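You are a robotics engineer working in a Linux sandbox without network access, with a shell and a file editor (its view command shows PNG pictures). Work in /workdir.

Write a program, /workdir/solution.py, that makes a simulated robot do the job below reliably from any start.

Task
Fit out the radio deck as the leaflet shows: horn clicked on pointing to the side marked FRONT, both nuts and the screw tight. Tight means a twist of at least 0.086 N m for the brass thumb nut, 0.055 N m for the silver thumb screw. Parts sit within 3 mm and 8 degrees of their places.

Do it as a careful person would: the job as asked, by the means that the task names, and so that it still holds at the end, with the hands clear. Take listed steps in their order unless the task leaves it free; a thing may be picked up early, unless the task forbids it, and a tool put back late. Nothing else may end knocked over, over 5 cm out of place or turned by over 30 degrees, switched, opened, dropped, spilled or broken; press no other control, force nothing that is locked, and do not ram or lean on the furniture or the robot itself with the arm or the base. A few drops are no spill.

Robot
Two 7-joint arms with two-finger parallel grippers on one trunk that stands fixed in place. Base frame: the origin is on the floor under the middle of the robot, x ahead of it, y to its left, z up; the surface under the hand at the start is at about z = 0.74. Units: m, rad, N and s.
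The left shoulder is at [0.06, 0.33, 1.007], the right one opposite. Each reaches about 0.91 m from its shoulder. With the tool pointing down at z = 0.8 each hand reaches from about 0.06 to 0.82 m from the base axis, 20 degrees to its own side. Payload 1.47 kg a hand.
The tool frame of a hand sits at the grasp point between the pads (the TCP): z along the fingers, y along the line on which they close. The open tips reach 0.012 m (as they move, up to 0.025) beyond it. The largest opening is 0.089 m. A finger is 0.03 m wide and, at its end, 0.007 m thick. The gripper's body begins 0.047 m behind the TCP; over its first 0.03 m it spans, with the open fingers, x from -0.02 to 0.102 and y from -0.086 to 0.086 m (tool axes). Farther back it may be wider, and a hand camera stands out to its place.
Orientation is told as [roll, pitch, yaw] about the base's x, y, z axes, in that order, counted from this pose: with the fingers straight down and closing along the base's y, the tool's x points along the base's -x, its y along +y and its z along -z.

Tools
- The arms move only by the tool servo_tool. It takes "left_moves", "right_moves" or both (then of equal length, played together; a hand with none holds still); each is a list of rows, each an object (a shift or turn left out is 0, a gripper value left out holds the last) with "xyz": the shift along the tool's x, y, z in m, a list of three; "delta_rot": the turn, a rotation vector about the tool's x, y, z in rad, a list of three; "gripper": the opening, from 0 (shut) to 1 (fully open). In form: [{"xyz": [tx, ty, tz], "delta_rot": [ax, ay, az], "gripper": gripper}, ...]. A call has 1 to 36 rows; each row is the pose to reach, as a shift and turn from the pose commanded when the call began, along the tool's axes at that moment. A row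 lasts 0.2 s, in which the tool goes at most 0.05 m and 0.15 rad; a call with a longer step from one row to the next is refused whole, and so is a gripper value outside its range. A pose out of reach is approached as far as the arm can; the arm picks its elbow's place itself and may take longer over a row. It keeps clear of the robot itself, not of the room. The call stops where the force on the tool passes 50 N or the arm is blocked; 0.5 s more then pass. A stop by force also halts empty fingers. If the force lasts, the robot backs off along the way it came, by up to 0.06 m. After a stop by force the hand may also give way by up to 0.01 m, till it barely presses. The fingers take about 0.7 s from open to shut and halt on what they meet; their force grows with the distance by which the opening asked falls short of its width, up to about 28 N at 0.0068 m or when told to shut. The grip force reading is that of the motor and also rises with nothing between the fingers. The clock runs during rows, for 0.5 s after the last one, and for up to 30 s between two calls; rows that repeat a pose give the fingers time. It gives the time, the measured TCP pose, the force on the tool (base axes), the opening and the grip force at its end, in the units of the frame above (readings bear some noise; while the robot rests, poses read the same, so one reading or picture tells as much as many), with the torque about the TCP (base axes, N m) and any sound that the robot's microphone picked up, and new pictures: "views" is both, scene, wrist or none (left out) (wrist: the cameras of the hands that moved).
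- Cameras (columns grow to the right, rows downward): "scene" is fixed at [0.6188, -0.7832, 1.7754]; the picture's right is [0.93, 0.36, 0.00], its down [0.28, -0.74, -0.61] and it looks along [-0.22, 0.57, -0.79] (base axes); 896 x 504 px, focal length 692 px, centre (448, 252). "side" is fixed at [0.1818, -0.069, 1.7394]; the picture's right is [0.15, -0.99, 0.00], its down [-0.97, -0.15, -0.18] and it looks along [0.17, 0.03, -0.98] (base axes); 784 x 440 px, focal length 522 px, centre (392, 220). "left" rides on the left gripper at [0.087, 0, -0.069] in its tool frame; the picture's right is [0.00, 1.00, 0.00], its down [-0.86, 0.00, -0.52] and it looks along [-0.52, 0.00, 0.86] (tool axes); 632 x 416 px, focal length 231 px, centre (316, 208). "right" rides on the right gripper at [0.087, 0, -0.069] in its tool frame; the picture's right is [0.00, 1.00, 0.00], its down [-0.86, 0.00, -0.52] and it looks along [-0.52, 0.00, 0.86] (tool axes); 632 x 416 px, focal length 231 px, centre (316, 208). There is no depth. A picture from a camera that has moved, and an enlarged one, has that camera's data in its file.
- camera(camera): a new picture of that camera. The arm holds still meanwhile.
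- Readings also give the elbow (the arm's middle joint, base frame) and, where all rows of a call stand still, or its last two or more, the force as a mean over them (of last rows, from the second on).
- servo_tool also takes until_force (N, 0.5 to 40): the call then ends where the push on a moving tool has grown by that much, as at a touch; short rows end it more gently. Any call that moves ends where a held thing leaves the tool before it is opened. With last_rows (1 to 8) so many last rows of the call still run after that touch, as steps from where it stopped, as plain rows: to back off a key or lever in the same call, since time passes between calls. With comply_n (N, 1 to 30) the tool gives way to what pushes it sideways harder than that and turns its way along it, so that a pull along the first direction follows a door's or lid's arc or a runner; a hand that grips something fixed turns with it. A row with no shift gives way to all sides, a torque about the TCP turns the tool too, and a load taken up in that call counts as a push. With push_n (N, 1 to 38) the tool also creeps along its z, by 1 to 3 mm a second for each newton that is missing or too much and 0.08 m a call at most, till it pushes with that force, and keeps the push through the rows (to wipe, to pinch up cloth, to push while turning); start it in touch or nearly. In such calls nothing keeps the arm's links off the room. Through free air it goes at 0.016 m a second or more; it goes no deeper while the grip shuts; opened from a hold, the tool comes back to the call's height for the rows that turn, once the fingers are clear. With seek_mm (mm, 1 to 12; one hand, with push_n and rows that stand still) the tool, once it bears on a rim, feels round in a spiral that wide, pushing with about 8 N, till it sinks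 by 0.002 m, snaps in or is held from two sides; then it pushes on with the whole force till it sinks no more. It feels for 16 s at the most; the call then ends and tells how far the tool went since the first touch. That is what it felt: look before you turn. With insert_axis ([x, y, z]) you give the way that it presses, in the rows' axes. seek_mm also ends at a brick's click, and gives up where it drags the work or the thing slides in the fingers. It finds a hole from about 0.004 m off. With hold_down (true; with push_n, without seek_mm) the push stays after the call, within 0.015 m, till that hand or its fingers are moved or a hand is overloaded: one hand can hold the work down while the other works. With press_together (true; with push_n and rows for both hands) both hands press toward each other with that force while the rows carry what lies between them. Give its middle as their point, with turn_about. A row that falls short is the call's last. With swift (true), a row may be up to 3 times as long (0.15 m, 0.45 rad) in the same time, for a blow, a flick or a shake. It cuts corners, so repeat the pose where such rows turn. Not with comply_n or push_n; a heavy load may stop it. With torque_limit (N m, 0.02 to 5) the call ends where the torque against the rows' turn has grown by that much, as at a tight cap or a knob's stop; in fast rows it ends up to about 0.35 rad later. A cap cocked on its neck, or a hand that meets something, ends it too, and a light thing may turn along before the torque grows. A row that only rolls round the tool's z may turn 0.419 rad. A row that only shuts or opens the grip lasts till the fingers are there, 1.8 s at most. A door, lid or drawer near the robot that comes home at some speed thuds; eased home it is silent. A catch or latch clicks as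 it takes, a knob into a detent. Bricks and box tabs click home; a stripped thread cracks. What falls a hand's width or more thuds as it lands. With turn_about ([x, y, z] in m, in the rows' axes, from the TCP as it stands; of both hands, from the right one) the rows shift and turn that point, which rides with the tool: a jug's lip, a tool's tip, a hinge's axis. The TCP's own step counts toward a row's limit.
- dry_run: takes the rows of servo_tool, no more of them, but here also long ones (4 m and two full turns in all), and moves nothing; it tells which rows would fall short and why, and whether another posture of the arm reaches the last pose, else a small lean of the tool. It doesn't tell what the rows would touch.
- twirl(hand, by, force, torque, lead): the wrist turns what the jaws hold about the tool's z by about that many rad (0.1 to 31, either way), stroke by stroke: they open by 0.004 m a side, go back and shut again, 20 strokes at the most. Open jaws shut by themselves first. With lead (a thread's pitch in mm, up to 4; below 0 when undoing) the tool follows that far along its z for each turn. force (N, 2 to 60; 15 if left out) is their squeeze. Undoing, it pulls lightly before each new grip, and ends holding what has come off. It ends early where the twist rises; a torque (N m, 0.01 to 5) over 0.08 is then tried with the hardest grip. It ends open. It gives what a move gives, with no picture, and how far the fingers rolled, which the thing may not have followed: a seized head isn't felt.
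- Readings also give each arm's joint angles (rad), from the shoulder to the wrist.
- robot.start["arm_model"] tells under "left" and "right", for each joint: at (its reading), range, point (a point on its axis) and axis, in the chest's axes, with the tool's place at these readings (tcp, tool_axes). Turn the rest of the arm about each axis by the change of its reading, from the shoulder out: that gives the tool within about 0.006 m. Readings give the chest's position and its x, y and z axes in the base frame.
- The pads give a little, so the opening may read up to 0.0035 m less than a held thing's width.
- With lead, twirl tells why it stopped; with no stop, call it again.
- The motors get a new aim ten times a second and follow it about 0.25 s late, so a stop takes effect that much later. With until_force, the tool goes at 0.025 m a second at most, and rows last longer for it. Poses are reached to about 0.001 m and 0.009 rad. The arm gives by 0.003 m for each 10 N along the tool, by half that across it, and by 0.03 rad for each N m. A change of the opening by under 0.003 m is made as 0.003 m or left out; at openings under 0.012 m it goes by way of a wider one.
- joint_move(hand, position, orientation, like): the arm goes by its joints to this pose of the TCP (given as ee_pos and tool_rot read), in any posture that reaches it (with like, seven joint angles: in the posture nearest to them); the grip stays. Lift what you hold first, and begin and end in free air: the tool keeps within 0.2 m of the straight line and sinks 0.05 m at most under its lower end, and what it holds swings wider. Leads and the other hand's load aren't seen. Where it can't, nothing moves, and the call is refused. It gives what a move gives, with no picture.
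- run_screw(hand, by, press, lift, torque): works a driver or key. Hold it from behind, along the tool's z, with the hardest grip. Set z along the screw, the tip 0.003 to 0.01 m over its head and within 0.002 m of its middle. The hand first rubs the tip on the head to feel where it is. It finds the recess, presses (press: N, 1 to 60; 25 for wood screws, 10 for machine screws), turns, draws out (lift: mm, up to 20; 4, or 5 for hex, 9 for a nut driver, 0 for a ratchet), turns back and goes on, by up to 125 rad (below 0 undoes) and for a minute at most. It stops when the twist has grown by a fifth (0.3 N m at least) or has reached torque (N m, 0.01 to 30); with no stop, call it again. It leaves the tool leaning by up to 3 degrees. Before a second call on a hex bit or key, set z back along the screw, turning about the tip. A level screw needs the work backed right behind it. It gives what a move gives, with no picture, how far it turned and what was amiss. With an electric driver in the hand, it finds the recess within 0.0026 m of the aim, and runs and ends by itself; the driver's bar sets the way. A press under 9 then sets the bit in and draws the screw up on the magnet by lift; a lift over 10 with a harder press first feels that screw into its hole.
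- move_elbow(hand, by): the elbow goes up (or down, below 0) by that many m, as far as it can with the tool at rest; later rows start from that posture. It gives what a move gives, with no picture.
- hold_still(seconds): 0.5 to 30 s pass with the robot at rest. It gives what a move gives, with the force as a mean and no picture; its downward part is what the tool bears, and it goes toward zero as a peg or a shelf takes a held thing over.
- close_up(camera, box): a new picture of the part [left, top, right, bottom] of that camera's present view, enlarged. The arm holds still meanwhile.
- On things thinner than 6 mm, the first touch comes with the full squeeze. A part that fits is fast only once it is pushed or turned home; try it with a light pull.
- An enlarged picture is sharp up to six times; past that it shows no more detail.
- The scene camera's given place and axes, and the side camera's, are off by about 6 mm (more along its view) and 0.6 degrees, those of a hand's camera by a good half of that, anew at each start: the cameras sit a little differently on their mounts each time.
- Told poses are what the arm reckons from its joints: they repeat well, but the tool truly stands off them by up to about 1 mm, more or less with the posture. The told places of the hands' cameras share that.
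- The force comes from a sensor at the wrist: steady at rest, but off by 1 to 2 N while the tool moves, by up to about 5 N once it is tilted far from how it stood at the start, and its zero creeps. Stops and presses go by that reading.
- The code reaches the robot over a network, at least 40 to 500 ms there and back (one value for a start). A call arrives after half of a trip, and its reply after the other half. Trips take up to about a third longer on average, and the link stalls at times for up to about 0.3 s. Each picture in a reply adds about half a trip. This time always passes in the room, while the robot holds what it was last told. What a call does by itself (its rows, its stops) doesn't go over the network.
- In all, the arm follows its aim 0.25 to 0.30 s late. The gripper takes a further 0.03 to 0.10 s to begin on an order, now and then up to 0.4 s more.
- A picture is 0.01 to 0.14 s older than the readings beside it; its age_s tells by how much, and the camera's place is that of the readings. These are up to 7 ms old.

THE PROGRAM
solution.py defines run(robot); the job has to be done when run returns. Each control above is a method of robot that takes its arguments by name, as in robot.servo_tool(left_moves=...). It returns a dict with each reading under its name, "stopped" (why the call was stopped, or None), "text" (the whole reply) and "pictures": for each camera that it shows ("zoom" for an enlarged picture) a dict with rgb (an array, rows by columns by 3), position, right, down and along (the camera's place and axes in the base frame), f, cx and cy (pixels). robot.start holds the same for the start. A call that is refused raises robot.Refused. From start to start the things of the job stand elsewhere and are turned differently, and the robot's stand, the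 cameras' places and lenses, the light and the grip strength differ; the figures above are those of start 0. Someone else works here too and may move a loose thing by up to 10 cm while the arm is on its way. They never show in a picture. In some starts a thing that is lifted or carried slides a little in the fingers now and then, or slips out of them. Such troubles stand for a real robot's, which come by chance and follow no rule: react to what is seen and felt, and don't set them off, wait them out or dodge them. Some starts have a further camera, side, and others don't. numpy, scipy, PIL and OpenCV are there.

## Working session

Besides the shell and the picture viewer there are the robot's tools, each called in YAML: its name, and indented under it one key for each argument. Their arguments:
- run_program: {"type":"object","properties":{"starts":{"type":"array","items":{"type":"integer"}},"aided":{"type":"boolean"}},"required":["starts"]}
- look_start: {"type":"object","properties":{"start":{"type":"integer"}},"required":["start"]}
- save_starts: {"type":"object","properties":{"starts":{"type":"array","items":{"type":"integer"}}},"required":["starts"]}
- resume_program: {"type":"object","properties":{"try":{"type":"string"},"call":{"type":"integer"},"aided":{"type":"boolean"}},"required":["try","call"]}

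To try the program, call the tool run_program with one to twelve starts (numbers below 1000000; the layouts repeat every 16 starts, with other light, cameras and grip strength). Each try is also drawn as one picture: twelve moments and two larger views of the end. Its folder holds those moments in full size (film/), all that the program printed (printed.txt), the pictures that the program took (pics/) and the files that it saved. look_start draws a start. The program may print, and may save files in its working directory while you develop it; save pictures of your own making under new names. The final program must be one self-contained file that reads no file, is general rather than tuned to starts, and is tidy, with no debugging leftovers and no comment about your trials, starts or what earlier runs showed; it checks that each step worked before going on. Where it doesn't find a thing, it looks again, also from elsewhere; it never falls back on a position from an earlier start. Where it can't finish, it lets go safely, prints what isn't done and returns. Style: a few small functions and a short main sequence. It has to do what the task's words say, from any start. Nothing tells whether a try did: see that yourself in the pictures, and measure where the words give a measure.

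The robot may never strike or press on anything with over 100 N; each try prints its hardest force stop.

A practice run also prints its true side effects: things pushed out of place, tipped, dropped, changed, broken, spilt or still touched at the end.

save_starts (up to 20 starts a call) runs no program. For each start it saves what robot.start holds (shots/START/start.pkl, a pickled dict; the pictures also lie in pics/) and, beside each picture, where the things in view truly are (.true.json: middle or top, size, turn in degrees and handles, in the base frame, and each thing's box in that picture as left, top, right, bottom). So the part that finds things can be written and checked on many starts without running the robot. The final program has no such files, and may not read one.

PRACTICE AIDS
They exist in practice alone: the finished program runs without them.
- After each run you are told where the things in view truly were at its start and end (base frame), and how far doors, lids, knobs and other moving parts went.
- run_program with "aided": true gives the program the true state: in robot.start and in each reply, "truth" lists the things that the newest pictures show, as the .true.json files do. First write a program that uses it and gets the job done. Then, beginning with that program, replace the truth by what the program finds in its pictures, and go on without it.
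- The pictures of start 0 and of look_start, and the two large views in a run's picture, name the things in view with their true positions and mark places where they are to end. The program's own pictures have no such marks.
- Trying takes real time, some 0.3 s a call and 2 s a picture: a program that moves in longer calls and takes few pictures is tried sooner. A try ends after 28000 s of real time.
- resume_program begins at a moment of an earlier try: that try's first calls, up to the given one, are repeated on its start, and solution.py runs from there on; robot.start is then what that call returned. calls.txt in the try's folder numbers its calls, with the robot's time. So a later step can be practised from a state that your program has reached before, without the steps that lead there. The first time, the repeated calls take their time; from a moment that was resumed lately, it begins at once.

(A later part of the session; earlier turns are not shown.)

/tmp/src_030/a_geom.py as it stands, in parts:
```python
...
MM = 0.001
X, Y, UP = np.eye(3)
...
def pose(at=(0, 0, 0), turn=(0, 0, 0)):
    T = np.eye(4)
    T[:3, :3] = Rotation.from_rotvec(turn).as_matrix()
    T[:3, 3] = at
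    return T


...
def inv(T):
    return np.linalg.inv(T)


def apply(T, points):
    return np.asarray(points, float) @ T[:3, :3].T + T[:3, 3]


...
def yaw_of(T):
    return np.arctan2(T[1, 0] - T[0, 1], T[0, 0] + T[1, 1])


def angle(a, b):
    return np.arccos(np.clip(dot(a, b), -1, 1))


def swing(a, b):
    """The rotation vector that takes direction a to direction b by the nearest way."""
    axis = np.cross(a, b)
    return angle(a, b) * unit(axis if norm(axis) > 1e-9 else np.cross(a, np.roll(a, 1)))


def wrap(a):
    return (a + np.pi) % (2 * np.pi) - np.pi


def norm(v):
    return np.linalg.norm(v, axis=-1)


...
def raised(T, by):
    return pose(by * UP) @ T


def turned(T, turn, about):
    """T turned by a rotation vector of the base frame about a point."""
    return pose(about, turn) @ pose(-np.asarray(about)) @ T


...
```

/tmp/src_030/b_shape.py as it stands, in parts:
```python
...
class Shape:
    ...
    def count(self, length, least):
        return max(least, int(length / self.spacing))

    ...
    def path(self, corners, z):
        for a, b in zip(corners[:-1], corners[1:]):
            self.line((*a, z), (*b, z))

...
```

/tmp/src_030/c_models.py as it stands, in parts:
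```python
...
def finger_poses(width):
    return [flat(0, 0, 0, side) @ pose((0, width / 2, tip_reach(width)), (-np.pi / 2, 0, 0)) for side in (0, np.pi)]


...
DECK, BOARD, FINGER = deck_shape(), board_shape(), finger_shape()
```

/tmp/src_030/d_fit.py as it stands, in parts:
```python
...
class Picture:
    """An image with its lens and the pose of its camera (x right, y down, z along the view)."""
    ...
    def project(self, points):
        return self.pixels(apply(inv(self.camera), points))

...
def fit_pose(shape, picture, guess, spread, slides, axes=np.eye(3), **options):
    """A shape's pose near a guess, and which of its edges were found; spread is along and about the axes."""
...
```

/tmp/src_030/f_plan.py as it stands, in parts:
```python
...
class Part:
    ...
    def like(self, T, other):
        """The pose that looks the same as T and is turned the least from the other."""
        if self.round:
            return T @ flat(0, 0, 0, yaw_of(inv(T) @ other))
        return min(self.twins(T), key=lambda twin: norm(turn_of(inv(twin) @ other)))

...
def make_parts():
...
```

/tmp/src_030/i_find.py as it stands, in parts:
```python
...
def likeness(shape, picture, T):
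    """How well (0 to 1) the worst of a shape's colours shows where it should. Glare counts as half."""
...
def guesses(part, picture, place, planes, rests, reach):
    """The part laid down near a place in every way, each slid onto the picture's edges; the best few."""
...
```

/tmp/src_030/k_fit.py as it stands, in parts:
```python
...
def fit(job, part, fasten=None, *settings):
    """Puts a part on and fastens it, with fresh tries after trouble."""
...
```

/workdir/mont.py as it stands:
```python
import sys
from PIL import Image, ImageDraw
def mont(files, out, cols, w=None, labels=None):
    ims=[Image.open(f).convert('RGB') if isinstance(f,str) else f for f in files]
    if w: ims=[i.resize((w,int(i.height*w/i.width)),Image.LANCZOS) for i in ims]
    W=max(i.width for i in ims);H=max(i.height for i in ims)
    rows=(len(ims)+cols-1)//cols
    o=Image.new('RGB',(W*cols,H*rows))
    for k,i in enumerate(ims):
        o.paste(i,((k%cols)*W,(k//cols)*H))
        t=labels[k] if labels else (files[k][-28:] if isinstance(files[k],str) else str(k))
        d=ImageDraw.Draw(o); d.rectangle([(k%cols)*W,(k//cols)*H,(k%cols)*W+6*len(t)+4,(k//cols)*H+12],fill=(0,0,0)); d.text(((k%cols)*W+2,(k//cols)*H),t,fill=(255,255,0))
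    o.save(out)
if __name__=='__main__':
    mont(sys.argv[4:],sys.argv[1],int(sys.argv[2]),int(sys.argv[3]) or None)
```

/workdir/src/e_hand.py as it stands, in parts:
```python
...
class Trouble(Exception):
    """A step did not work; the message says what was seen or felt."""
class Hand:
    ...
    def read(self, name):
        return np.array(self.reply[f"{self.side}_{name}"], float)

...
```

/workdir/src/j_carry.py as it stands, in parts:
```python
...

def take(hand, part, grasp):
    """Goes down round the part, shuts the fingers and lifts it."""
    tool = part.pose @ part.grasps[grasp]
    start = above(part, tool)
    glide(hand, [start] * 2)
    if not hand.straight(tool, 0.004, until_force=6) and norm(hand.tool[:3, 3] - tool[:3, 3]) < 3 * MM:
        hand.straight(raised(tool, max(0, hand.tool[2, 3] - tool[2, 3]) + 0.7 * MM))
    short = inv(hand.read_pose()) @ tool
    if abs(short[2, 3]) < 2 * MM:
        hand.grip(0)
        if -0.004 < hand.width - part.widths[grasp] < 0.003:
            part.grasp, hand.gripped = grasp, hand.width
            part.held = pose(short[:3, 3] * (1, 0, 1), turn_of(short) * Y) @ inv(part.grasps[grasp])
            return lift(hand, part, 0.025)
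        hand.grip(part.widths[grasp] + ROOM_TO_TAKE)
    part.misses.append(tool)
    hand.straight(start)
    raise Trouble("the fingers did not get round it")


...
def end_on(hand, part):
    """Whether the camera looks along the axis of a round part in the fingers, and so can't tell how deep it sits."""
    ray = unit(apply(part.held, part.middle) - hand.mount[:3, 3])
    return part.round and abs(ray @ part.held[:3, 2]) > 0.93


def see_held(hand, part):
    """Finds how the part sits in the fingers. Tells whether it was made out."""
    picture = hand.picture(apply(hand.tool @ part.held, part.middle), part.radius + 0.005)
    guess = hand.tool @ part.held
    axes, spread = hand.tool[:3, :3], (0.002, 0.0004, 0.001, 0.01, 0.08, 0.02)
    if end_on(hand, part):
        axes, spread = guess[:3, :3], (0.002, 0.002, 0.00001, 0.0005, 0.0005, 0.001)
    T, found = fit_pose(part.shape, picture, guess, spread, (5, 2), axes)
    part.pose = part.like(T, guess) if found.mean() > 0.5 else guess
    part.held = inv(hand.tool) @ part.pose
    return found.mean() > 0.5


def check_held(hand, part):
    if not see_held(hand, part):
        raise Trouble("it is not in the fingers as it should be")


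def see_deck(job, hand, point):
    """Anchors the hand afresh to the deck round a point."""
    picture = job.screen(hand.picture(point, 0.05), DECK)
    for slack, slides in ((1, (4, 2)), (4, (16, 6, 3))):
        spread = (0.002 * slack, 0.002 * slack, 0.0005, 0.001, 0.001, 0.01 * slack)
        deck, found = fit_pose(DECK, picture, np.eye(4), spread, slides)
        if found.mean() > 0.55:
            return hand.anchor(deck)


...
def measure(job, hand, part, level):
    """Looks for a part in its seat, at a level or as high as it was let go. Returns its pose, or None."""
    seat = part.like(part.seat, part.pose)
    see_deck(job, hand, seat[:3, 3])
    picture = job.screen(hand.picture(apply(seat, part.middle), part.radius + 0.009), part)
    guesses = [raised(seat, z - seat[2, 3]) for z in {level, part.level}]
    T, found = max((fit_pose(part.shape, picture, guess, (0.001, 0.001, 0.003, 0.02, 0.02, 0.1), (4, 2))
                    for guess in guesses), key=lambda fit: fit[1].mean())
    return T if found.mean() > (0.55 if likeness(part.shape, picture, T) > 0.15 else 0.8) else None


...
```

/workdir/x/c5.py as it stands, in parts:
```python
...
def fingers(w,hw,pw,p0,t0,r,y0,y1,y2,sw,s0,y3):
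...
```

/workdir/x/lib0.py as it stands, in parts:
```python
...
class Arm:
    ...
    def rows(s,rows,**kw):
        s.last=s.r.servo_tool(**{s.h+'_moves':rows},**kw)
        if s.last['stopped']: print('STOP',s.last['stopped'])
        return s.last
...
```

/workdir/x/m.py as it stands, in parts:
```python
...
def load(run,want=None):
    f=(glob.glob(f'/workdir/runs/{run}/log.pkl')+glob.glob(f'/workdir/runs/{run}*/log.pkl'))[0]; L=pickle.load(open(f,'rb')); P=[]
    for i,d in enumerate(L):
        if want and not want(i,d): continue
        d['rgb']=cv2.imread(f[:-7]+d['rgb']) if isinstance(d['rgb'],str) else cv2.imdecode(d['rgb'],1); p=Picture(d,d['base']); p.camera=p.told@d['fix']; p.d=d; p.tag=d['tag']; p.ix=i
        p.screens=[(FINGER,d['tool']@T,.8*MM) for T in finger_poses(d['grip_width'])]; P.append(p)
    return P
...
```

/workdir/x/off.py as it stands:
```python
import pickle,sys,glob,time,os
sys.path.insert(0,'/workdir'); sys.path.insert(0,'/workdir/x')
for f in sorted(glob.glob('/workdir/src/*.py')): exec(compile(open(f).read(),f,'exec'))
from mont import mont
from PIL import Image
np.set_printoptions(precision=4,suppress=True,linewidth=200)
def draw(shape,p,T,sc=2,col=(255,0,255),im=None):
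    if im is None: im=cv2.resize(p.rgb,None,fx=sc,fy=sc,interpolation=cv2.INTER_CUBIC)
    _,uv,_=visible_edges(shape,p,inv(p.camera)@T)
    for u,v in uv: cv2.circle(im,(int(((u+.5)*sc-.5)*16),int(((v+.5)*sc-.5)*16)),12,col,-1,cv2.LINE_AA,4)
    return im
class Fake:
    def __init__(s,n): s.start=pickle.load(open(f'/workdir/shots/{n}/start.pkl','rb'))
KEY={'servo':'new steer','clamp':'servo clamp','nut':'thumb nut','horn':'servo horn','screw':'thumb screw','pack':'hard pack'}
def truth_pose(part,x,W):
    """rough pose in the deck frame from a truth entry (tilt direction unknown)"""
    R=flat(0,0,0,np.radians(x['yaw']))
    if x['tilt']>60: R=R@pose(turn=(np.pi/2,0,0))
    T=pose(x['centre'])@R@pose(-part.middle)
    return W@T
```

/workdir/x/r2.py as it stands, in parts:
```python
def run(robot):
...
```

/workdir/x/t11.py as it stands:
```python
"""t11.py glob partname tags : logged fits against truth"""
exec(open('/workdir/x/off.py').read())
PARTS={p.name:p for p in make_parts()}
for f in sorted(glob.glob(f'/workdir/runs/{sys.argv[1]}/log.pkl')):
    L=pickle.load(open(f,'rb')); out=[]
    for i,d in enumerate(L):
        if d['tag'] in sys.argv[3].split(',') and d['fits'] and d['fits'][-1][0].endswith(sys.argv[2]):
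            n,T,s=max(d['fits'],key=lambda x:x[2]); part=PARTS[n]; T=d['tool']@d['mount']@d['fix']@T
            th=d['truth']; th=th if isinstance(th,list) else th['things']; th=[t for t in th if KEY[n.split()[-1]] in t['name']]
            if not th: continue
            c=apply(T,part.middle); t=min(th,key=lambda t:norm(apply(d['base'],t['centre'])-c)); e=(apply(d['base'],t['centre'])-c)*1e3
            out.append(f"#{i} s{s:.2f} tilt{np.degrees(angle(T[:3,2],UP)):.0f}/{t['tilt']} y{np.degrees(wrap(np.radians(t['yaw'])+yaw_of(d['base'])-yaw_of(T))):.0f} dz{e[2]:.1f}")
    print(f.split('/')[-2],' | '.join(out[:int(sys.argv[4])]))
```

```bash
cd /workdir; python - <<'E'
def sub(path, old, new):
    s=open(path).read(); assert s.count(old)==1,(path,old[:60],s.count(old)); open(path,'w').write(s.replace(old,new))
sub('src/j_carry.py','''def see_held(hand, part):
    """Finds how the part sits in the fingers. Tells whether it was made out."""
    picture = hand.picture(apply(hand.tool @ part.held, part.middle), part.radius + 0.005)
    guess = hand.tool @ part.held
    axes, spread = hand.tool[:3, :3], (0.002, 0.0004, 0.001, 0.01, 0.08, 0.02)
    if end_on(hand, part):
        axes, spread = guess[:3, :3], (0.002, 0.002, 0.00001, 0.0005, 0.0005, 0.001)
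    T, found = fit_pose(part.shape, picture, guess, spread, (5, 2), axes)
    part.pose = part.like(T, guess) if found.mean() > 0.5 else guess
    part.held = inv(hand.tool) @ part.pose
    return found.mean() > 0.5


def check_held(hand, part):
    if not see_held(hand, part):
''','''def refit(part, picture, guess, spread, slides, axes=np.eye(3)):
    """A part's pose near a guess, and the share of its edges found. A poor fit is begun again from turned guesses."""
    def fit_from(turn):
        T, found = fit_pose(part.shape, picture, turned(guess, turn, guess[:3, 3]), spread, slides, axes)
        return T, found.mean(), found.sum()
    first = fit_from(0 * UP)
    turns = [by * axis for axis in axes.T for by in (-0.3, -0.15, 0.15, 0.3) if first[1] < 0.85 and not part.round]
    better = [fit for fit in map(fit_from, turns) if fit[1] > first[1] + 0.08 and fit[2] > first[2]]
    return max([first] + better, key=lambda fit: fit[1])[:2]


def see_held(hand, part, heed=0.3 * MM):
    """Finds how the part sits in the fingers, where it shows moved by more than heed. Tells whether it was made out."""
    picture = hand.picture(apply(hand.tool @ part.held, part.middle), part.radius + 0.005)
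    part.pose = guess = hand.tool @ part.held
    axes, spread = hand.tool[:3, :3], (0.002, 0.0004, 0.001, 0.01, 0.08, 0.02)
    if end_on(hand, part):
        axes, spread = guess[:3, :3], (0.002, 0.002, 0.00001, 0.0005, 0.0005, 0.001)
    T, share = refit(part, picture, guess, spread, (5, 2), axes)
    now, before = (picture.project(apply(each, part.shape.points)) for each in (part.like(T, guess), guess))
    if share > 0.5 and norm(now - before).max() * norm(part.place - picture.camera[:3, 3]) / picture.f > heed:
        part.pose = part.like(T, guess)
        part.held = inv(hand.tool) @ part.pose
    return share > 0.5


def check_held(hand, part, **options):
    if not see_held(hand, part, **options):
''')
sub('src/j_carry.py','''        take(hand, part, grasp)
        check_held(hand, part)
''','''        take(hand, part, grasp)
        check_held(hand, part, heed=0)
''')
sub('src/j_carry.py','''    T, found = max((fit_pose(part.shape, picture, guess, (0.001, 0.001, 0.003, 0.02, 0.02, 0.1), (4, 2))
                    for guess in guesses), key=lambda fit: fit[1].mean())
    return T if found.mean() > (0.55 if likeness(part.shape, picture, T) > 0.15 else 0.8) else None
''','''    T, share = max((refit(part, picture, guess, (0.001, 0.001, 0.003, 0.02, 0.02, 0.1), (4, 2)) for guess in guesses),
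                   key=lambda fit: fit[1])
    return T if share > (0.55 if likeness(part.shape, picture, T) > 0.15 else 0.8) else None
''')
E
cat > x/t12.py <<'E'
"""t12.py glob : multi-start refit on logged see_held / measure pictures; prints those that change"""
exec(open('/workdir/x/off.py').read())
PARTS={p.name:p for p in make_parts()}
def pic(run,d,part):
    e=dict(d); e['rgb']=cv2.imread(f"{run}/{d['rgb']}"); p=Picture(e,d['base']); p.camera=p.told@d['fix']
    p.screens=[(FINGER,d['tool']@T,0.8*MM) for T in finger_poses(d['grip_width'])]
    if d['tag']=='measure':
        p.screens+=[(DECK,np.eye(4),-0.2*MM)]+[(PARTS[n].shape,T,-0.2*MM) for n,T,_ in d['parts'] if T is not None and n!=part.name]
    return p
def err(d,part,T):
    th=d['truth']; th=th if isinstance(th,list) else th['things']; th=[t for t in th if KEY[part.name.split()[-1]] in t['name']]
    if not th: return '-'
    c=apply(T,part.middle); t=min(th,key=lambda t:norm(apply(d['base'],t['centre'])-c)); e=(apply(d['base'],t['centre'])-c)*1e3
    return f"tilt{np.degrees(angle(T[:3,2],UP)):.0f}/{t['tilt']} y{np.degrees(wrap(np.radians(t['yaw'])+yaw_of(d['base'])-yaw_of(T))):.0f} e{e.round(1)}"
if __name__=='__main__' and sys.argv[0].endswith('t12.py'):
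  n=0;t0=time.time()
  for f in sorted(glob.glob(f'/workdir/runs/{sys.argv[1]}/log.pkl')):
    L=pickle.load(open(f,'rb')); run=os.path.dirname(f)
    for i,d in enumerate(L):
        if d['tag'] in('see_held','measure') and d['fits']:
            name,T,s=max(d['fits'],key=lambda x:x[2]); part=PARTS[name]
            if part.round or s>0.85: continue
            p=pic(run,d,part); T=p.camera@T; n+=1
            a=((0.002,0.0004,0.001,0.01,0.08,0.02),(5,2),d['tool'][:3,:3]) if d['tag']=='see_held' else ((0.001,0.001,0.003,0.02,0.02,0.1),(4,2))
            T2,s2=refit(part,p,T,*a)
            if s2>s+0.05 or s2<0.66: print(run.split('/')[-1],i,d['tag'],name,f'{s:.2f}->{s2:.2f}',err(d,part,T),'->',err(d,part,T2),flush=True)
  print(n,time.time()-t0)
E
python x/t12.py '030_*'
```

```text
030_start12 130 see_held horn 0.77->0.89 tilt0/5 y3 e[ 0.6  3.4 -4.4] -> tilt0/5 y1 e[ 0.4  3.4 -4.4]
030_start12 141 see_held horn 0.57->0.91 tilt1/0 y8 e[ 2.  -3.  -1.2] -> tilt1/0 y-0 e[ 0.6 -0.1 -2. ]
030_start12 143 see_held horn 0.70->0.89 tilt1/1 y8 e[ 1.4 -0.3 -1.8] -> tilt0/1 y-0 e[-0.1 -0.3 -2. ]
030_start12 145 see_held horn 0.72->0.92 tilt0/2 y8 e[ 2.2 -0.6 -1.8] -> tilt1/2 y-0 e[ 0.7 -0.8 -1.9]
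030_start12 147 see_held horn 0.71->0.90 tilt0/1 y8 e[ 1.7 -0.9 -1.9] -> tilt1/1 y-0 e[ 0.2 -1.  -2. ]
030_start12 149 measure horn 0.55->0.89 tilt0/6 y6 e[ 1.8  1.1 -2.3] -> tilt9/6 y1 e[0.8 1.2 0.7]
030_start12 151 measure horn 0.72->0.94 tilt0/6 y6 e[ 1.6  1.1 -2. ] -> tilt9/6 y-1 e[ 0.7  0.9 -0.7]
030_start12 154 measure horn 0.73->0.89 tilt0/0 y9 e[ 2.1  1.  -0.9] -> tilt0/0 y0 e[ 0.3  1.  -0.6]
030_start13 103 measure horn 0.72->0.78 tilt1/6 y-0 e[-1.4  0.7 -0.8] -> tilt2/6 y-0 e[-1.4  0.9 -0.4]
030_start13 151 see_held pack 0.65->0.61 tilt0/1 y-0 e[-1.7  0.1  0.3] -> tilt1/1 y-1 e[-1.7  0.2 -0.1]
030_start14 101 see_held horn 0.77->0.82 tilt0/2 y1 e[-0.5  0.7 -1.3] -> tilt0/2 y1 e[-0.5  1.  -1.7]
030_start16 49 see_held servo 0.55->0.56 tilt0/1 y0 e[-0.8  1.2 -0.5] -> tilt0/1 y0 e[-1.   1.1 -0.4]
030_start16 111 measure horn 0.73->0.78 tilt1/6 y-0 e[0.4 1.4 0.3] -> tilt2/6 y-0 e[0.4 1.5 0.6]
030_start17 55 see_held clamp 0.65->0.65 tilt0/1 y-180 e[ 1.3 -1.1 -1.9] -> tilt0/1 y-180 e[ 1.3 -1.1 -1.9]
030_start17 57 see_held clamp 0.65->0.65 tilt1/1 y180 e[ 1.8 -1.6 -1.8] -> tilt1/1 y180 e[ 1.8 -1.6 -1.8]
030_start17 58 see_held clamp 0.66->0.66 tilt1/1 y180 e[ 1.3 -1.5 -2. ] -> tilt1/1 y180 e[ 1.3 -1.5 -1.9]
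030_start17 60 see_held clamp 0.65->0.65 tilt1/1 y180 e[ 0.9 -1.1 -1.8] -> tilt1/1 y180 e[ 0.9 -1.1 -1.8]
030_start17 62 see_held clamp 0.63->0.63 tilt0/1 y-180 e[ 1.7 -1.3 -1.9] -> tilt0/1 y-180 e[ 1.7 -1.3 -1.9]
030_start17 64 see_held clamp 0.63->0.63 tilt0/1 y-180 e[ 1.1 -1.4 -1.8] -> tilt0/1 y-180 e[ 1.1 -1.4 -1.8]
030_start17 66 see_held clamp 0.64->0.64 tilt1/0 y180 e[ 0.9 -1.  -2.1] -> tilt1/0 y180 e[ 0.9 -1.  -2.1]
030_start17 67 see_held clamp 0.65->0.64 tilt1/0 y180 e[ 1.2 -1.2 -1.8] -> tilt1/0 y180 e[ 1.2 -1.2 -1.8]
030_start17 69 see_held clamp 0.65->0.65 tilt0/1 y180 e[ 1.1 -1.  -1.6] -> tilt0/1 y180 e[ 1.1 -1.  -1.6]
030_start17 71 see_held clamp 0.64->0.64 tilt0/1 y-180 e[ 1.6 -1.  -1.4] -> tilt0/1 y-180 e[ 1.6 -1.  -1.4]
030_start17 73 see_held clamp 0.63->0.63 tilt0/1 y-180 e[ 1.5 -1.1 -1.4] -> tilt0/1 y-180 e[ 1.5 -1.1 -1.4]
030_start17 75 see_held clamp 0.67->0.78 tilt1/0 y-180 e[-0.4 -1.5 -2. ] -> tilt1/0 y-180 e[-0.2 -1.6 -1.5]
030_start19 97 measure horn 0.72->0.78 tilt1/6 y-1 e[-0.6  1.2 -0.7] -> tilt2/6 y-1 e[-0.6  1.4 -0.3]
030_start25 134 see_held pack 0.58->0.58 tilt4/1 y0 e[ 4.7  0.5 -6.2] -> tilt4/1 y0 e[ 4.8  0.5 -6.5]
030_start25 136 see_held pack 0.55->0.66 tilt0/3 y-0 e[ 4.3  0.7 -6.6] -> tilt7/3 y-1 e[-2.1  0.6 -6.1]
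030_start25 138 see_held pack 0.54->0.65 tilt0/3 y-0 e[ 4.3  0.2 -6.4] -> tilt7/3 y-0 e[-2.2  0.1 -5.5]
030_start25 140 see_held pack 0.55->0.66 tilt0/3 y-0 e[ 4.5 -0.2 -6.3] -> tilt7/3 y-1 e[-2.  -0.3 -5.4]
030_start25 142 see_held pack 0.55->0.62 tilt0/3 y-0 e[ 4.4 -0.4 -6.2] -> tilt7/3 y-1 e[-2.  -0.4 -5.6]
030_start25 144 see_held pack 0.61->0.61 tilt3/8 y-1 e[ 2.5 -0.1 -5.3] -> tilt3/8 y-1 e[ 2.3 -0.2 -5.1]
030_start25 145 see_held pack 0.56->0.56 tilt3/8 y-0 e[ 2.1 -0.1 -5.1] -> tilt3/8 y-0 e[ 2.1 -0.1 -5.2]
030_start25 147 see_held pack 0.61->0.70 tilt1/5 y-0 e[ 2.4  0.4 -6.6] -> tilt5/5 y-0 e[-2.   0.3 -5.3]
030_start25 149 see_held pack 0.55->0.52 tilt0/6 y-0 e[ 2.7 -0.1 -5.5] -> tilt2/6 y-0 e[ 2.9 -0.2 -4.9]
030_start25 151 see_held pack 0.57->0.67 tilt1/6 y-0 e[ 1.7 -0.  -4.8] -> tilt2/6 y-0 e[ 1.1 -0.1 -3.5]
030_start25 155 see_held pack 0.62->0.64 tilt1/6 y0 e[ 0.7 -0.  -3.6] -> tilt2/6 y0 e[ 0.6 -0.1 -3.2]
030_start26 42 see_held servo 0.66->0.64 tilt0/0 y-1 e[ 0.9  0.9 -2.1] -> tilt0/0 y-1 e[ 1.1  0.9 -2.3]
030_start26 104 measure horn 0.72->0.86 tilt1/6 y0 e[-1.6 -0.1 -1.7] -> tilt10/6 y1 e[-1.5 -0.2 -0. ]
030_start26 128 see_held pack 0.53->0.55 tilt14/13 y0 e[ 0.2 -1.5 -2.5] -> tilt14/13 y0 e[ 0.5 -1.  -1.9]
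030_start26 129 see_held pack 0.46->0.52 tilt2/2 y1 e[ 5.3  0.8 -5. ] -> tilt1/2 y0 e[ 4.6  0.9 -4. ]
158 80.86473107337952
```

```bash
cd /workdir; grep -A40 "SNAP to_pack" runs/030_start25/full.txt | cut -c1-200; python x/t11.py '030_*' pack see_held 4; python x/m.py 030_start25:133:134:136:147 x 2 1300
```

```text
SNAP to_pack call 601
take right lean15 spot[0. 5.] [610] pack est [251.68  29.94  -0.36] r[  -0.    -0.  -134.1] | true-est [-0.   0.   0.1] yaw -134 tilt 0 #132
    until_force [612] t 1066.1 tool [249.2  27.1  36.1] F [ 1.2 -1.   0.2] T [0.14 0.17 0.01] w 0.0568 
    until_force [614] t 1069.3 part [251.8  29.1  24.8] F [ 0.8 -1.2 -1.7] T [0.16 0.11 0.01] w 0.0467 
    until_force [635] t 1089.6 part [42.3  0.3 29.7] F [ 0.9 -0.1  1.7] T [0.09 0.02 0.05] w 0.0467 stopped in row 5 (right hand): touch
    push_n,comply_n [636] t 1092.3 part [42.7  0.1 29.9] F [1.2 0.5 2.7] T [ 0.1  -0.05  0.06] w 0.0467 
    push_n,seek_mm [638] t 1110.7 part [45.2 -1.  29.9] F [ 3.7 -0.4  2.1] T [ 0.07 -0.13  0.03] w 0.0467 the right tool went since the first touch: [-0.0007, -0.0022, -0.0001]
    until_force [641] t 1113.3 part [49.1 -0.8 36.3] F [ 5.1  0.2 -3.2] T [ 0.02 -0.16 -0.08] w 0.0467 
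    until_force [657] t 1124.5 part [42.4 -0.3 30.6] F [ 0.4 -0.3 -2.3] T [0.03 0.06 0.03] w 0.0467 stopped in row 3 (right hand): touch
    push_n,comply_n [658] t 1127.2 part [42.6 -0.1 29.2] F [1.  1.2 2.6] T [-0.18  0.13  0.05] w 0.0467 
    push_n,seek_mm [660] t 1145.2 part [40.  -0.4 27. ] F [3.9 2.3 1.4] T [-0.01  0.   -0.08] w 0.0467 the right tool went since the first touch: [-0.0003, 0.0026, -0.0022]
    until_force [663] t 1147.9 part [43.3 -1.7 37.6] F [ 0.  -0.6 -2.4] T [-0.02  0.03  0.03] w 0.0467 
    until_force [672] t 1153.8 part [42.7 -0.1 28.2] F [ 1.2  0.1 -1.7] T [-0.03  0.09  0.05] w 0.0467 stopped in row 5 (right hand): touch
    push_n,comply_n [673] t 1156.5 part [42.4 -0.4 22.6] F [ 3.3  1.2 -3.6] T [ 0.09 -0.03  0.02] w 0.0467 
    push_n,seek_mm [675] t 1172.5 part [41.4 -0.1 18.5] F [ 2.3  0.1 -1. ] T [ 0.06  0.05 -0.06] w 0.0467 the right tool went since the first touch: [-0.0008, 0.0007, -0.0007] | stopped in row 10 (rig
measure [680] pack est [42.33  0.53 15.89] r[ 0.6 -0.   0.7] | true-est [-1.3 -0.6  1.4] yaw 0 tilt 0 #164
030_start12 #173 s0.78 tilt1/0 y-0 dz-0.0 | #174 s0.75 tilt0/1 y-0 dz0.1 | #176 s0.71 tilt0/1 y-0 dz0.0 | #178 s0.69 tilt0/0 y-0 dz0.1
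030_start13 #140 s0.90 tilt1/0 y0 dz-0.2 | #141 s0.80 tilt0/1 y1 dz-0.7 | #143 s0.80 tilt0/1 y1 dz-0.3 | #145 s0.78 tilt1/1 y1 dz0.6
030_start14 
030_start15 
030_start16 #132 s0.85 tilt0/0 y-0 dz0.4 | #133 s0.77 tilt0/0 y-1 dz-0.1 | #135 s0.78 tilt1/0 y0 dz0.4 | #137 s0.71 tilt0/1 y0 dz0.6
030_start17 #154 s0.78 tilt3/0 y-0 dz-1.3 | #155 s0.84 tilt0/3 y-0 dz-0.6 | #157 s0.84 tilt0/3 y-0 dz0.1 | #159 s0.79 tilt1/3 y0 dz0.2
030_start18 #136 s0.86 tilt7/7 y-0 dz0.8 | #137 s0.83 tilt0/1 y0 dz0.3 | #139 s0.86 tilt0/1 y1 dz0.5 | #141 s0.84 tilt0/1 y1 dz-0.4
030_start19 
030_start21 #141 s0.81 tilt1/0 y0 dz-1.2 | #142 s0.72 tilt0/1 y1 dz-0.4 | #144 s0.76 tilt0/1 y1 dz-0.4 | #146 s0.81 tilt1/1 y0 dz-0.6
030_start22 #131 s0.81 tilt7/8 y-1 dz0.2 | #132 s0.81 tilt0/2 y-0 dz0.4 | #134 s0.84 tilt0/2 y-0 dz-0.2 | #136 s0.84 tilt0/2 y-0 dz-0.2
030_start25 #133 s0.92 tilt0/0 y0 dz-0.1 | #134 s0.58 tilt4/1 y0 dz-6.2 | #136 s0.55 tilt0/3 y-0 dz-6.6 | #138 s0.54 tilt0/3 y-0 dz-6.4
030_start26 #128 s0.53 tilt14/13 y0 dz-2.5 | #129 s0.46 tilt2/2 y1 dz-5.0 | #130 s0.64 tilt0/1 y0 dz-4.8 | #132 s0.84 tilt1/0 y-1 dz-0.7
```

View /workdir/v/a.png

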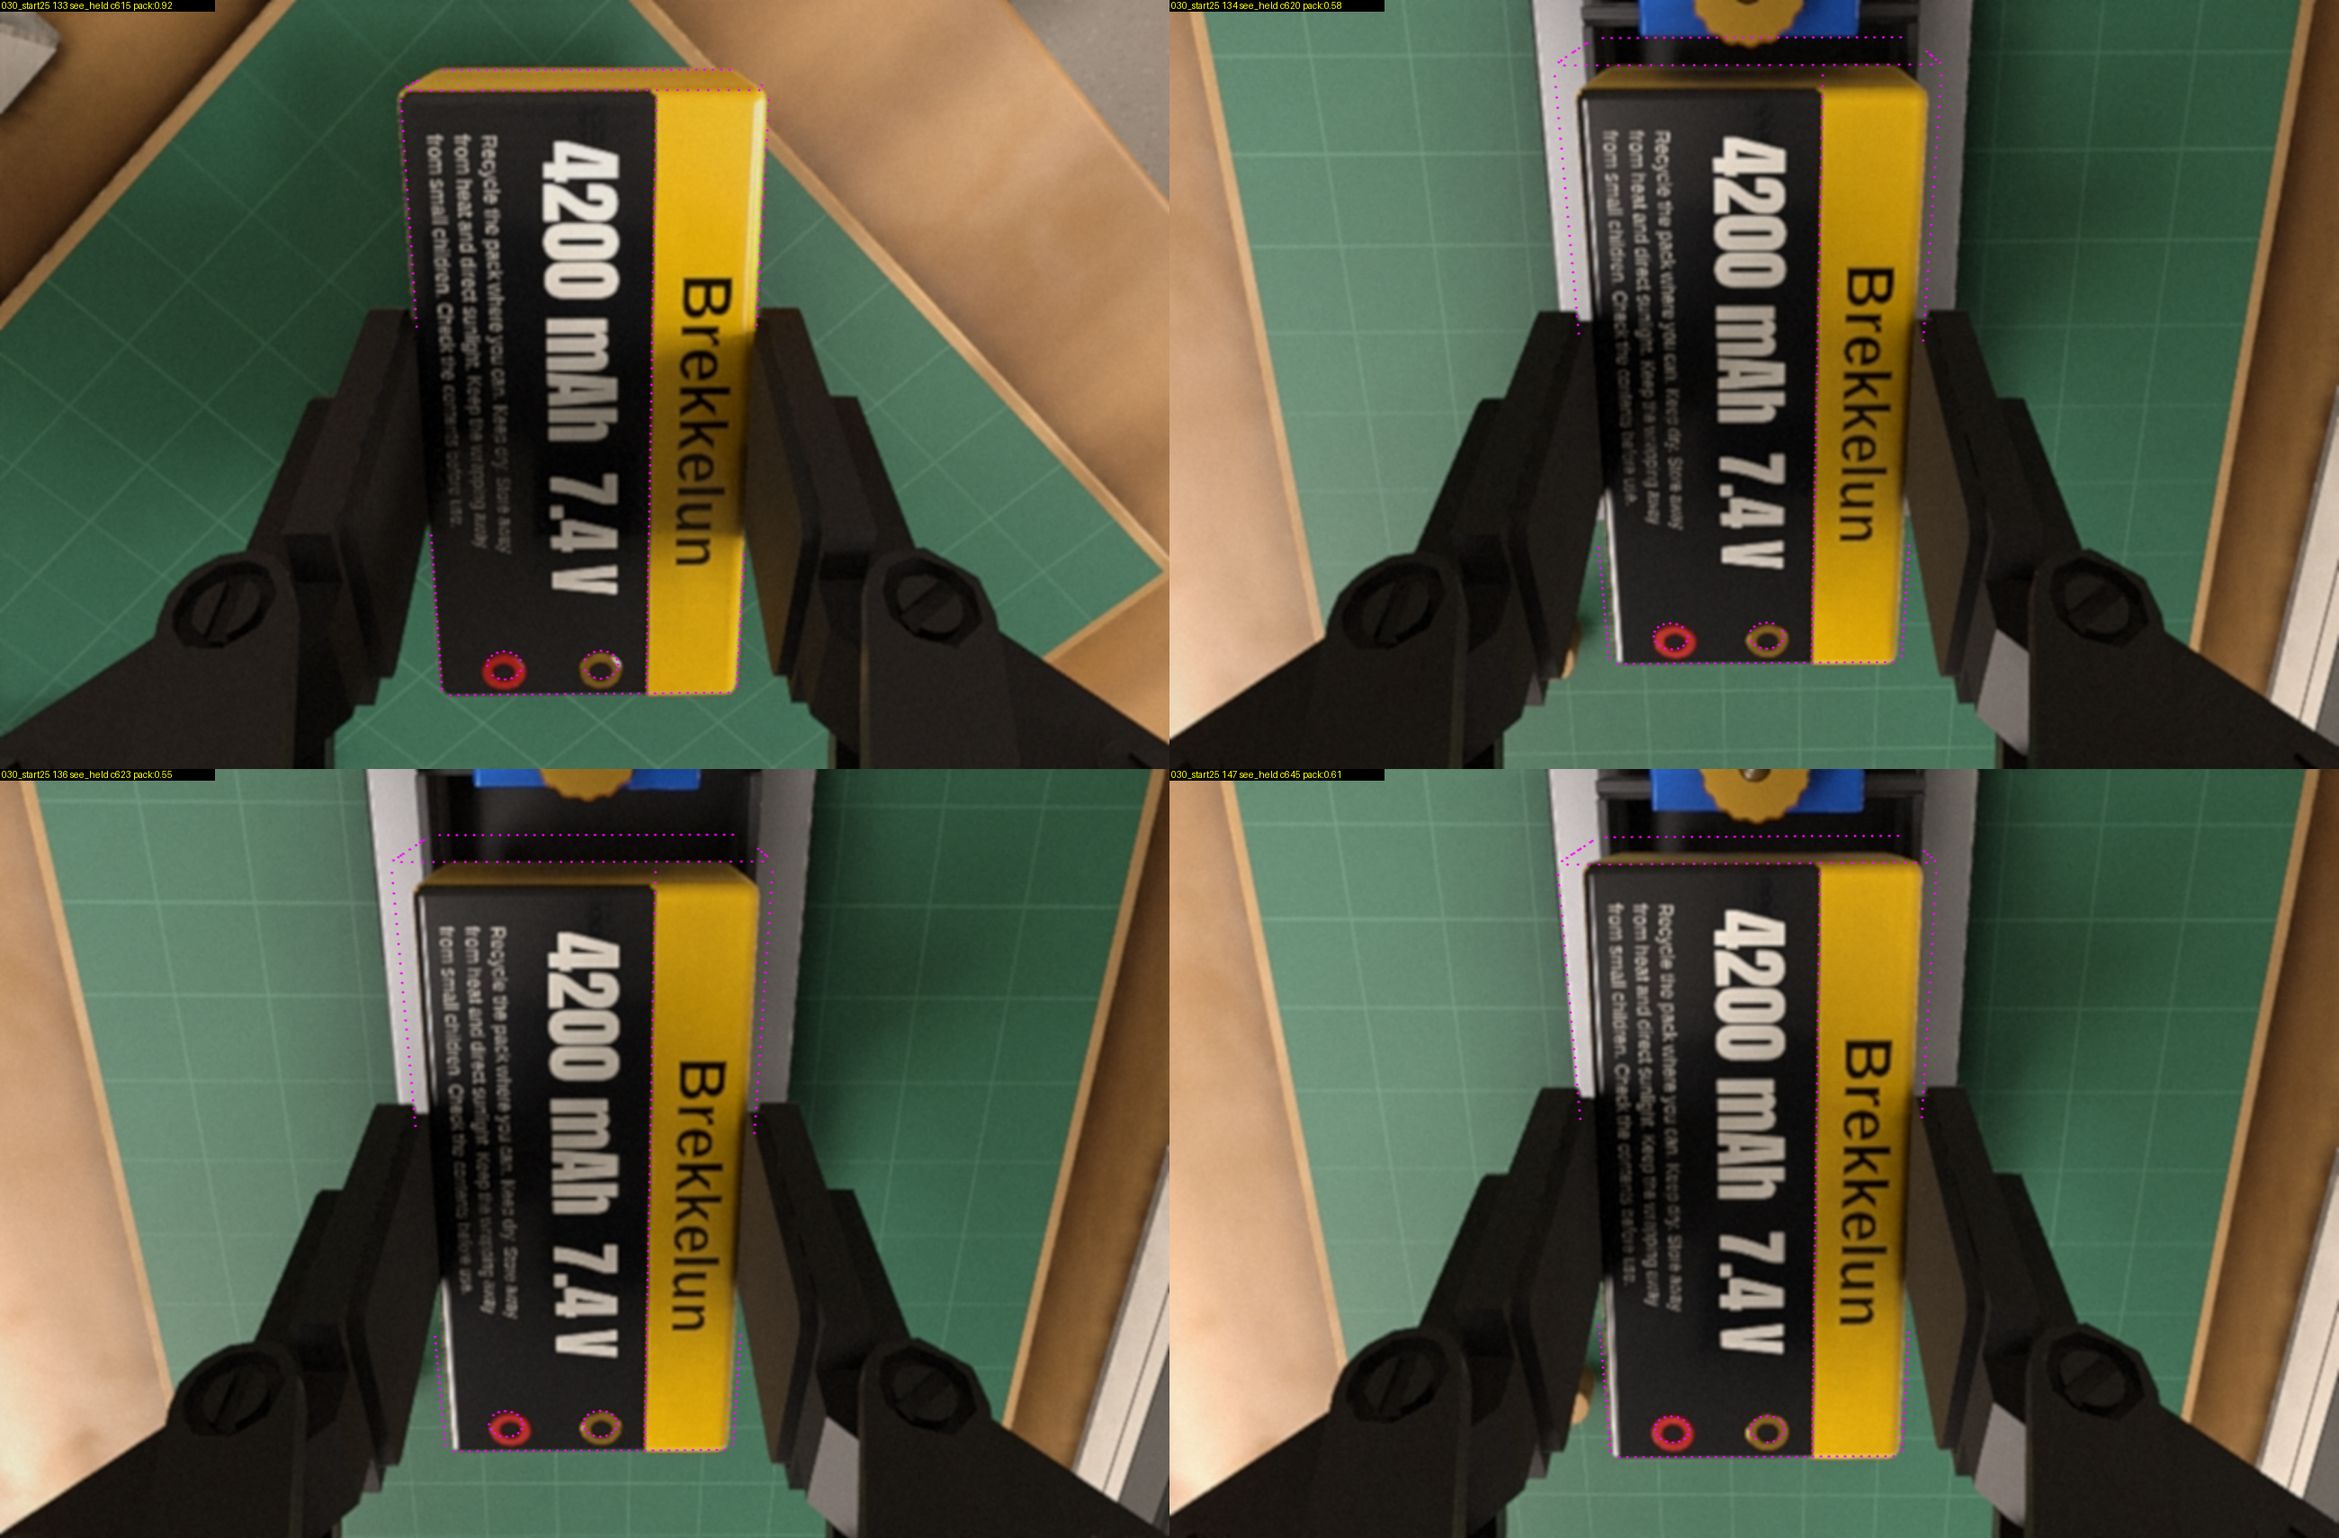

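```bash
cd /workdir; python - <<'E'
def sub(path, old, new):
    s=open(path).read(); assert s.count(old)==1,(path,old[:60],s.count(old)); open(path,'w').write(s.replace(old,new))
s=open('src/j_carry.py').read()
a=s.index('def refit('); b=s.index('def see_deck(')
s=s[:a]+'''def refit(part, picture, guess, spread, slides, axes=np.eye(3)):
    """A part's pose near a guess, and the share of its edges found. A poor fit is begun again from other guesses."""
    def fit_from(start):
        T, found = fit_pose(part.shape, picture, start, spread, slides, axes)
        return T, found.mean(), found.sum()
    first = fit_from(guess)
    others = [turned(guess, by * axis, guess[:3, 3]) for axis in axes.T for by in (-0.3, -0.15, 0.15, 0.3)]
    others += [raised(guess, by * MM) for by in (-3, -6, -9)]
    fits = [fit_from(start) for start in others if first[1] < 0.85 and not part.round]
    return max([first] + [fit for fit in fits if fit[1] > first[1] + 0.08 and fit[2] > first[2]], key=lambda fit: fit[1])[:2]


def see_held(hand, part, fresh=False):
    """Finds how the part sits in the fingers: freshly taken, or where it has slid to. Tells whether it was made out."""
    picture = hand.picture(apply(hand.tool @ part.held, part.middle), part.radius + 0.005)
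    part.pose = guess = hand.tool @ part.held
    axes, spread = hand.tool[:3, :3], (0.002, 0.0004, 0.001, 0.01, 0.08, 0.02)
    if end_on(hand, part):
        axes, spread = guess[:3, :3], (0.002, 0.002, 0.00001, 0.0005, 0.0005, 0.001)
    elif not fresh:
        axes, spread = pose(turn=swing(axes[:, 2], -UP))[:3, :3] @ axes, (0.001, 0.0004, 0.004, 0.01, 0.08, 0.02)
    T, share = refit(part, picture, guess, spread, (5, 2), axes)
    now, before = (picture.project(apply(each, part.shape.points)) for each in (part.like(T, guess), guess))
    moved = norm(now - before).max() * norm(part.place - picture.camera[:3, 3]) / picture.f
    if share > 0.5 and (fresh or moved > 0.3 * MM):
        part.pose = part.like(T, guess)
        part.held = inv(hand.tool) @ part.pose
    return share > 0.5


def check_held(hand, part, fresh=False):
    if not see_held(hand, part, fresh):
        raise Trouble("it is not in the fingers as it should be")


'''+s[b:]
s=s.replace('check_held(hand, part, heed=0)','check_held(hand, part, fresh=True)')
open('src/j_carry.py','w').write(s)
E
cat > x/t13.py <<'E'
"""t13.py glob : replays the later see_held looks; errors (tool frame) relative to the first look's, old -> new"""
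exec(open('/workdir/x/t12.py').read())
def true_at(d,part,c):
    th=d['truth']; th=th if isinstance(th,list) else th['things']; th=[t for t in th if KEY[part.name.split()[-1]] in t['name']]
    return min((apply(d['base'],t['centre']) for t in th),key=lambda p:norm(p-c)) if th else None
class FH:
    def picture(s,*a): return s.p
tot={}
for f in sorted(glob.glob(f'/workdir/runs/{sys.argv[1]}/log.pkl')):
    L=pickle.load(open(f,'rb')); run=os.path.dirname(f); part=None; rows=[]
    def flush():
        if rows:
            a=np.array([r[1:4] for r in rows]); tot.setdefault(part.name.split()[-1],[]).append(a[:,1:].max(0))
            if a.max()>2.0: print(run.split('/')[-1],part.name,' '.join(f'#{r[0]} sl{r[1]:.1f} {r[2]:.1f}>{r[3]:.1f}{r[4]}' for r in rows[:9]),flush=True)
        rows.clear()
    for i,d in enumerate(L):
        if d['tag']=='recognise': flush(); part=None
        if d['tag']!='see_held' or not d['fits']: continue
        name,T,s=max(d['fits'],key=lambda x:x[2]); held=d['mount']@d['fix']@T
        if part is None:
            part=PARTS[name]; part.held=held; t=true_at(d,part,apply(d['tool']@held,part.middle))
            if t is None: part=None; continue
            t0=apply(inv(d['tool']),t); m0=apply(held,part.middle); continue
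        h=FH(); h.tool=d['tool']; h.mount=d['mount']; h.p=pic(run,d,part); before=part.held
        if end_on(h,part): continue
        ok=see_held(h,part); t=true_at(d,part,part.place)
        if t is None: continue
        sl=apply(inv(d['tool']),t)-t0
        rows.append((i,norm(sl)*1e3,norm(apply(held,part.middle)-m0-sl)*1e3,norm(apply(part.held,part.middle)-m0-sl)*1e3,('' if ok else 'X')+('' if before is part.held else '*')))
    flush()
for k,v in tot.items(): print(k,len(v),np.percentile(v,[50,80,100],axis=0).T.round(1).tolist())
E
python x/t13.py '030_*'
```

```text
030_start12 servo #36 sl1.8 2.0>1.8 #38 sl1.9 2.2>1.9 #40 sl1.8 2.1>1.8 #42 sl1.8 2.1>1.8 #44 sl1.7 1.6>1.4*
030_start12 second nut #76 sl1.9 1.8>1.9 #78 sl1.8 0.9>1.4* #80 sl2.1 1.1>1.2 #82 sl1.9 0.9>0.9 #84 sl2.1 1.9>1.8 #86 sl2.0 1.2>1.1 #87 sl1.7 1.3>1.1 #89 sl2.1 1.6>1.4 #91 sl1.7 1.4>1.1
030_start12 horn #108 sl1.4 1.2>1.4 #110 sl1.2 1.2>1.2 #112 sl1.5 2.4>1.5 #114 sl1.4 3.0>1.4 #116 sl1.4 3.5>1.4 #118 sl1.6 3.3>1.5* #119 sl2.0 3.6>1.9 #121 sl1.7 4.2>1.8 #123 sl1.8 4.4>1.9
030_start12 horn #141 sl1.6 3.1>0.8* #143 sl0.8 0.8>0.9 #145 sl1.7 1.7>0.6 #147 sl1.2 1.3>0.7
030_start13 servo #27 sl2.7 2.7>2.7 #29 sl2.5 2.6>2.5 #31 sl2.3 2.4>2.3 #33 sl2.4 2.5>2.4 #35 sl2.7 3.3>3.2*
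030_start13 screw #109 sl2.1 2.0>2.1
030_start14 horn #101 sl2.0 2.3>2.0 #103 sl1.7 2.4>1.7 #105 sl1.6 3.0>1.6 #107 sl1.5 3.4>1.5 #109 sl1.6 3.8>1.6 #111 sl1.5 3.9>2.0*
030_start14 screw #119 sl2.1 2.1>2.1
030_start16 pack #133 sl1.3 1.4>1.3 #135 sl2.2 2.2>2.2* #137 sl1.7 1.8>1.8* #139 sl2.5 2.5>2.5* #141 sl2.6 2.7>2.7 #143 sl2.3 2.5>2.5*
030_start17 screw #137 sl1.1 1.6>1.1 #139 sl0.5 1.6>0.5 #141 sl1.1 2.6>1.1 #143 sl1.0 2.7>1.0 #145 sl0.4 2.2>0.4 #147 sl0.4 2.7>1.3*
030_start17 pack #155 sl2.5 2.7>2.8* #157 sl2.2 2.8>2.9* #159 sl1.9 2.7>2.7 #161 sl1.8 2.4>2.3 #163 sl2.4 3.1>3.0 #165 sl2.4 3.0>3.0
030_start18 servo #37 sl2.1 2.0>2.0* #39 sl1.9 1.9>1.8 #41 sl1.5 1.8>1.7 #43 sl1.5 1.8>1.7 #45 sl1.6 1.8>1.7 #47 sl1.8 1.9>1.8*
030_start18 pack #137 sl1.5 1.9>1.5 #139 sl1.5 1.9>1.5 #141 sl1.4 1.9>1.4 #143 sl1.0 1.5>1.0 #145 sl1.0 1.4>1.0 #147 sl1.6 2.2>2.1*
030_start21 servo #36 sl2.0 1.9>2.0 #38 sl1.8 1.9>1.8 #40 sl2.1 2.0>2.1 #42 sl1.7 1.7>1.7 #44 sl1.5 1.6>1.5 #46 sl1.6 1.5>1.6
030_start21 second nut #84 sl1.4 1.4>1.4 #86 sl1.4 1.4>1.4 #88 sl1.0 1.0>1.0 #90 sl2.2 2.2>2.2 #92 sl1.7 1.7>1.7
030_start21 horn #103 sl2.1 2.0>2.1 #105 sl2.5 2.4>2.5 #107 sl2.2 2.0>2.2 #109 sl2.0 1.8>2.0 #111 sl2.0 1.8>2.0 #113 sl2.3 2.1>2.3
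030_start21 screw #121 sl1.0 0.2>1.0 #123 sl0.7 0.8>0.7 #125 sl0.1 2.1>0.1 #127 sl0.9 2.1>0.9 #129 sl0.9 2.3>0.9 #131 sl1.2 2.6>1.2
030_start22 horn #99 sl1.6 1.8>1.6 #101 sl1.2 1.4>1.2 #103 sl2.3 2.8>2.3 #105 sl1.7 2.1>1.7
030_start25 servo #31 sl3.7 1.9>2.2* #33 sl3.5 2.0>2.2 #35 sl3.7 2.5>2.6 #37 sl3.0 2.1>2.1 #39 sl3.8 2.3>2.4 #41 sl3.3 2.0>2.3
030_start25 pack #134 sl4.8 7.9>1.1* #136 sl5.5 7.9>1.4 #138 sl5.2 7.7>0.8 #140 sl4.9 7.8>0.5 #142 sl5.0 7.6>0.4 #144 sl4.5 5.9>0.6* #145 sl4.1 5.5>0.7 #147 sl4.7 7.0>1.2 #149 sl4.1 6.2>0.7
030_start26 screw #110 sl2.4 2.5>2.4
030_start26 pack #129 sl4.1 5.0>0.8* #130 sl4.6 2.9>1.7*
servo 12 [[1.9, 2.2, 3.3], [1.9, 2.1, 3.2]]
clamp 11 [[1.0, 1.1, 1.5], [1.0, 1.1, 1.9]]
nut 23 [[1.2, 1.5, 2.2], [1.0, 1.4, 2.2]]
horn 13 [[1.7, 3.0, 4.4], [1.3, 2.2, 2.5]]
screw 10 [[1.7, 2.5, 2.7], [1.3, 2.1, 2.4]]
pack 10 [[1.9, 3.5, 7.9], [1.6, 2.2, 3.0]]
```

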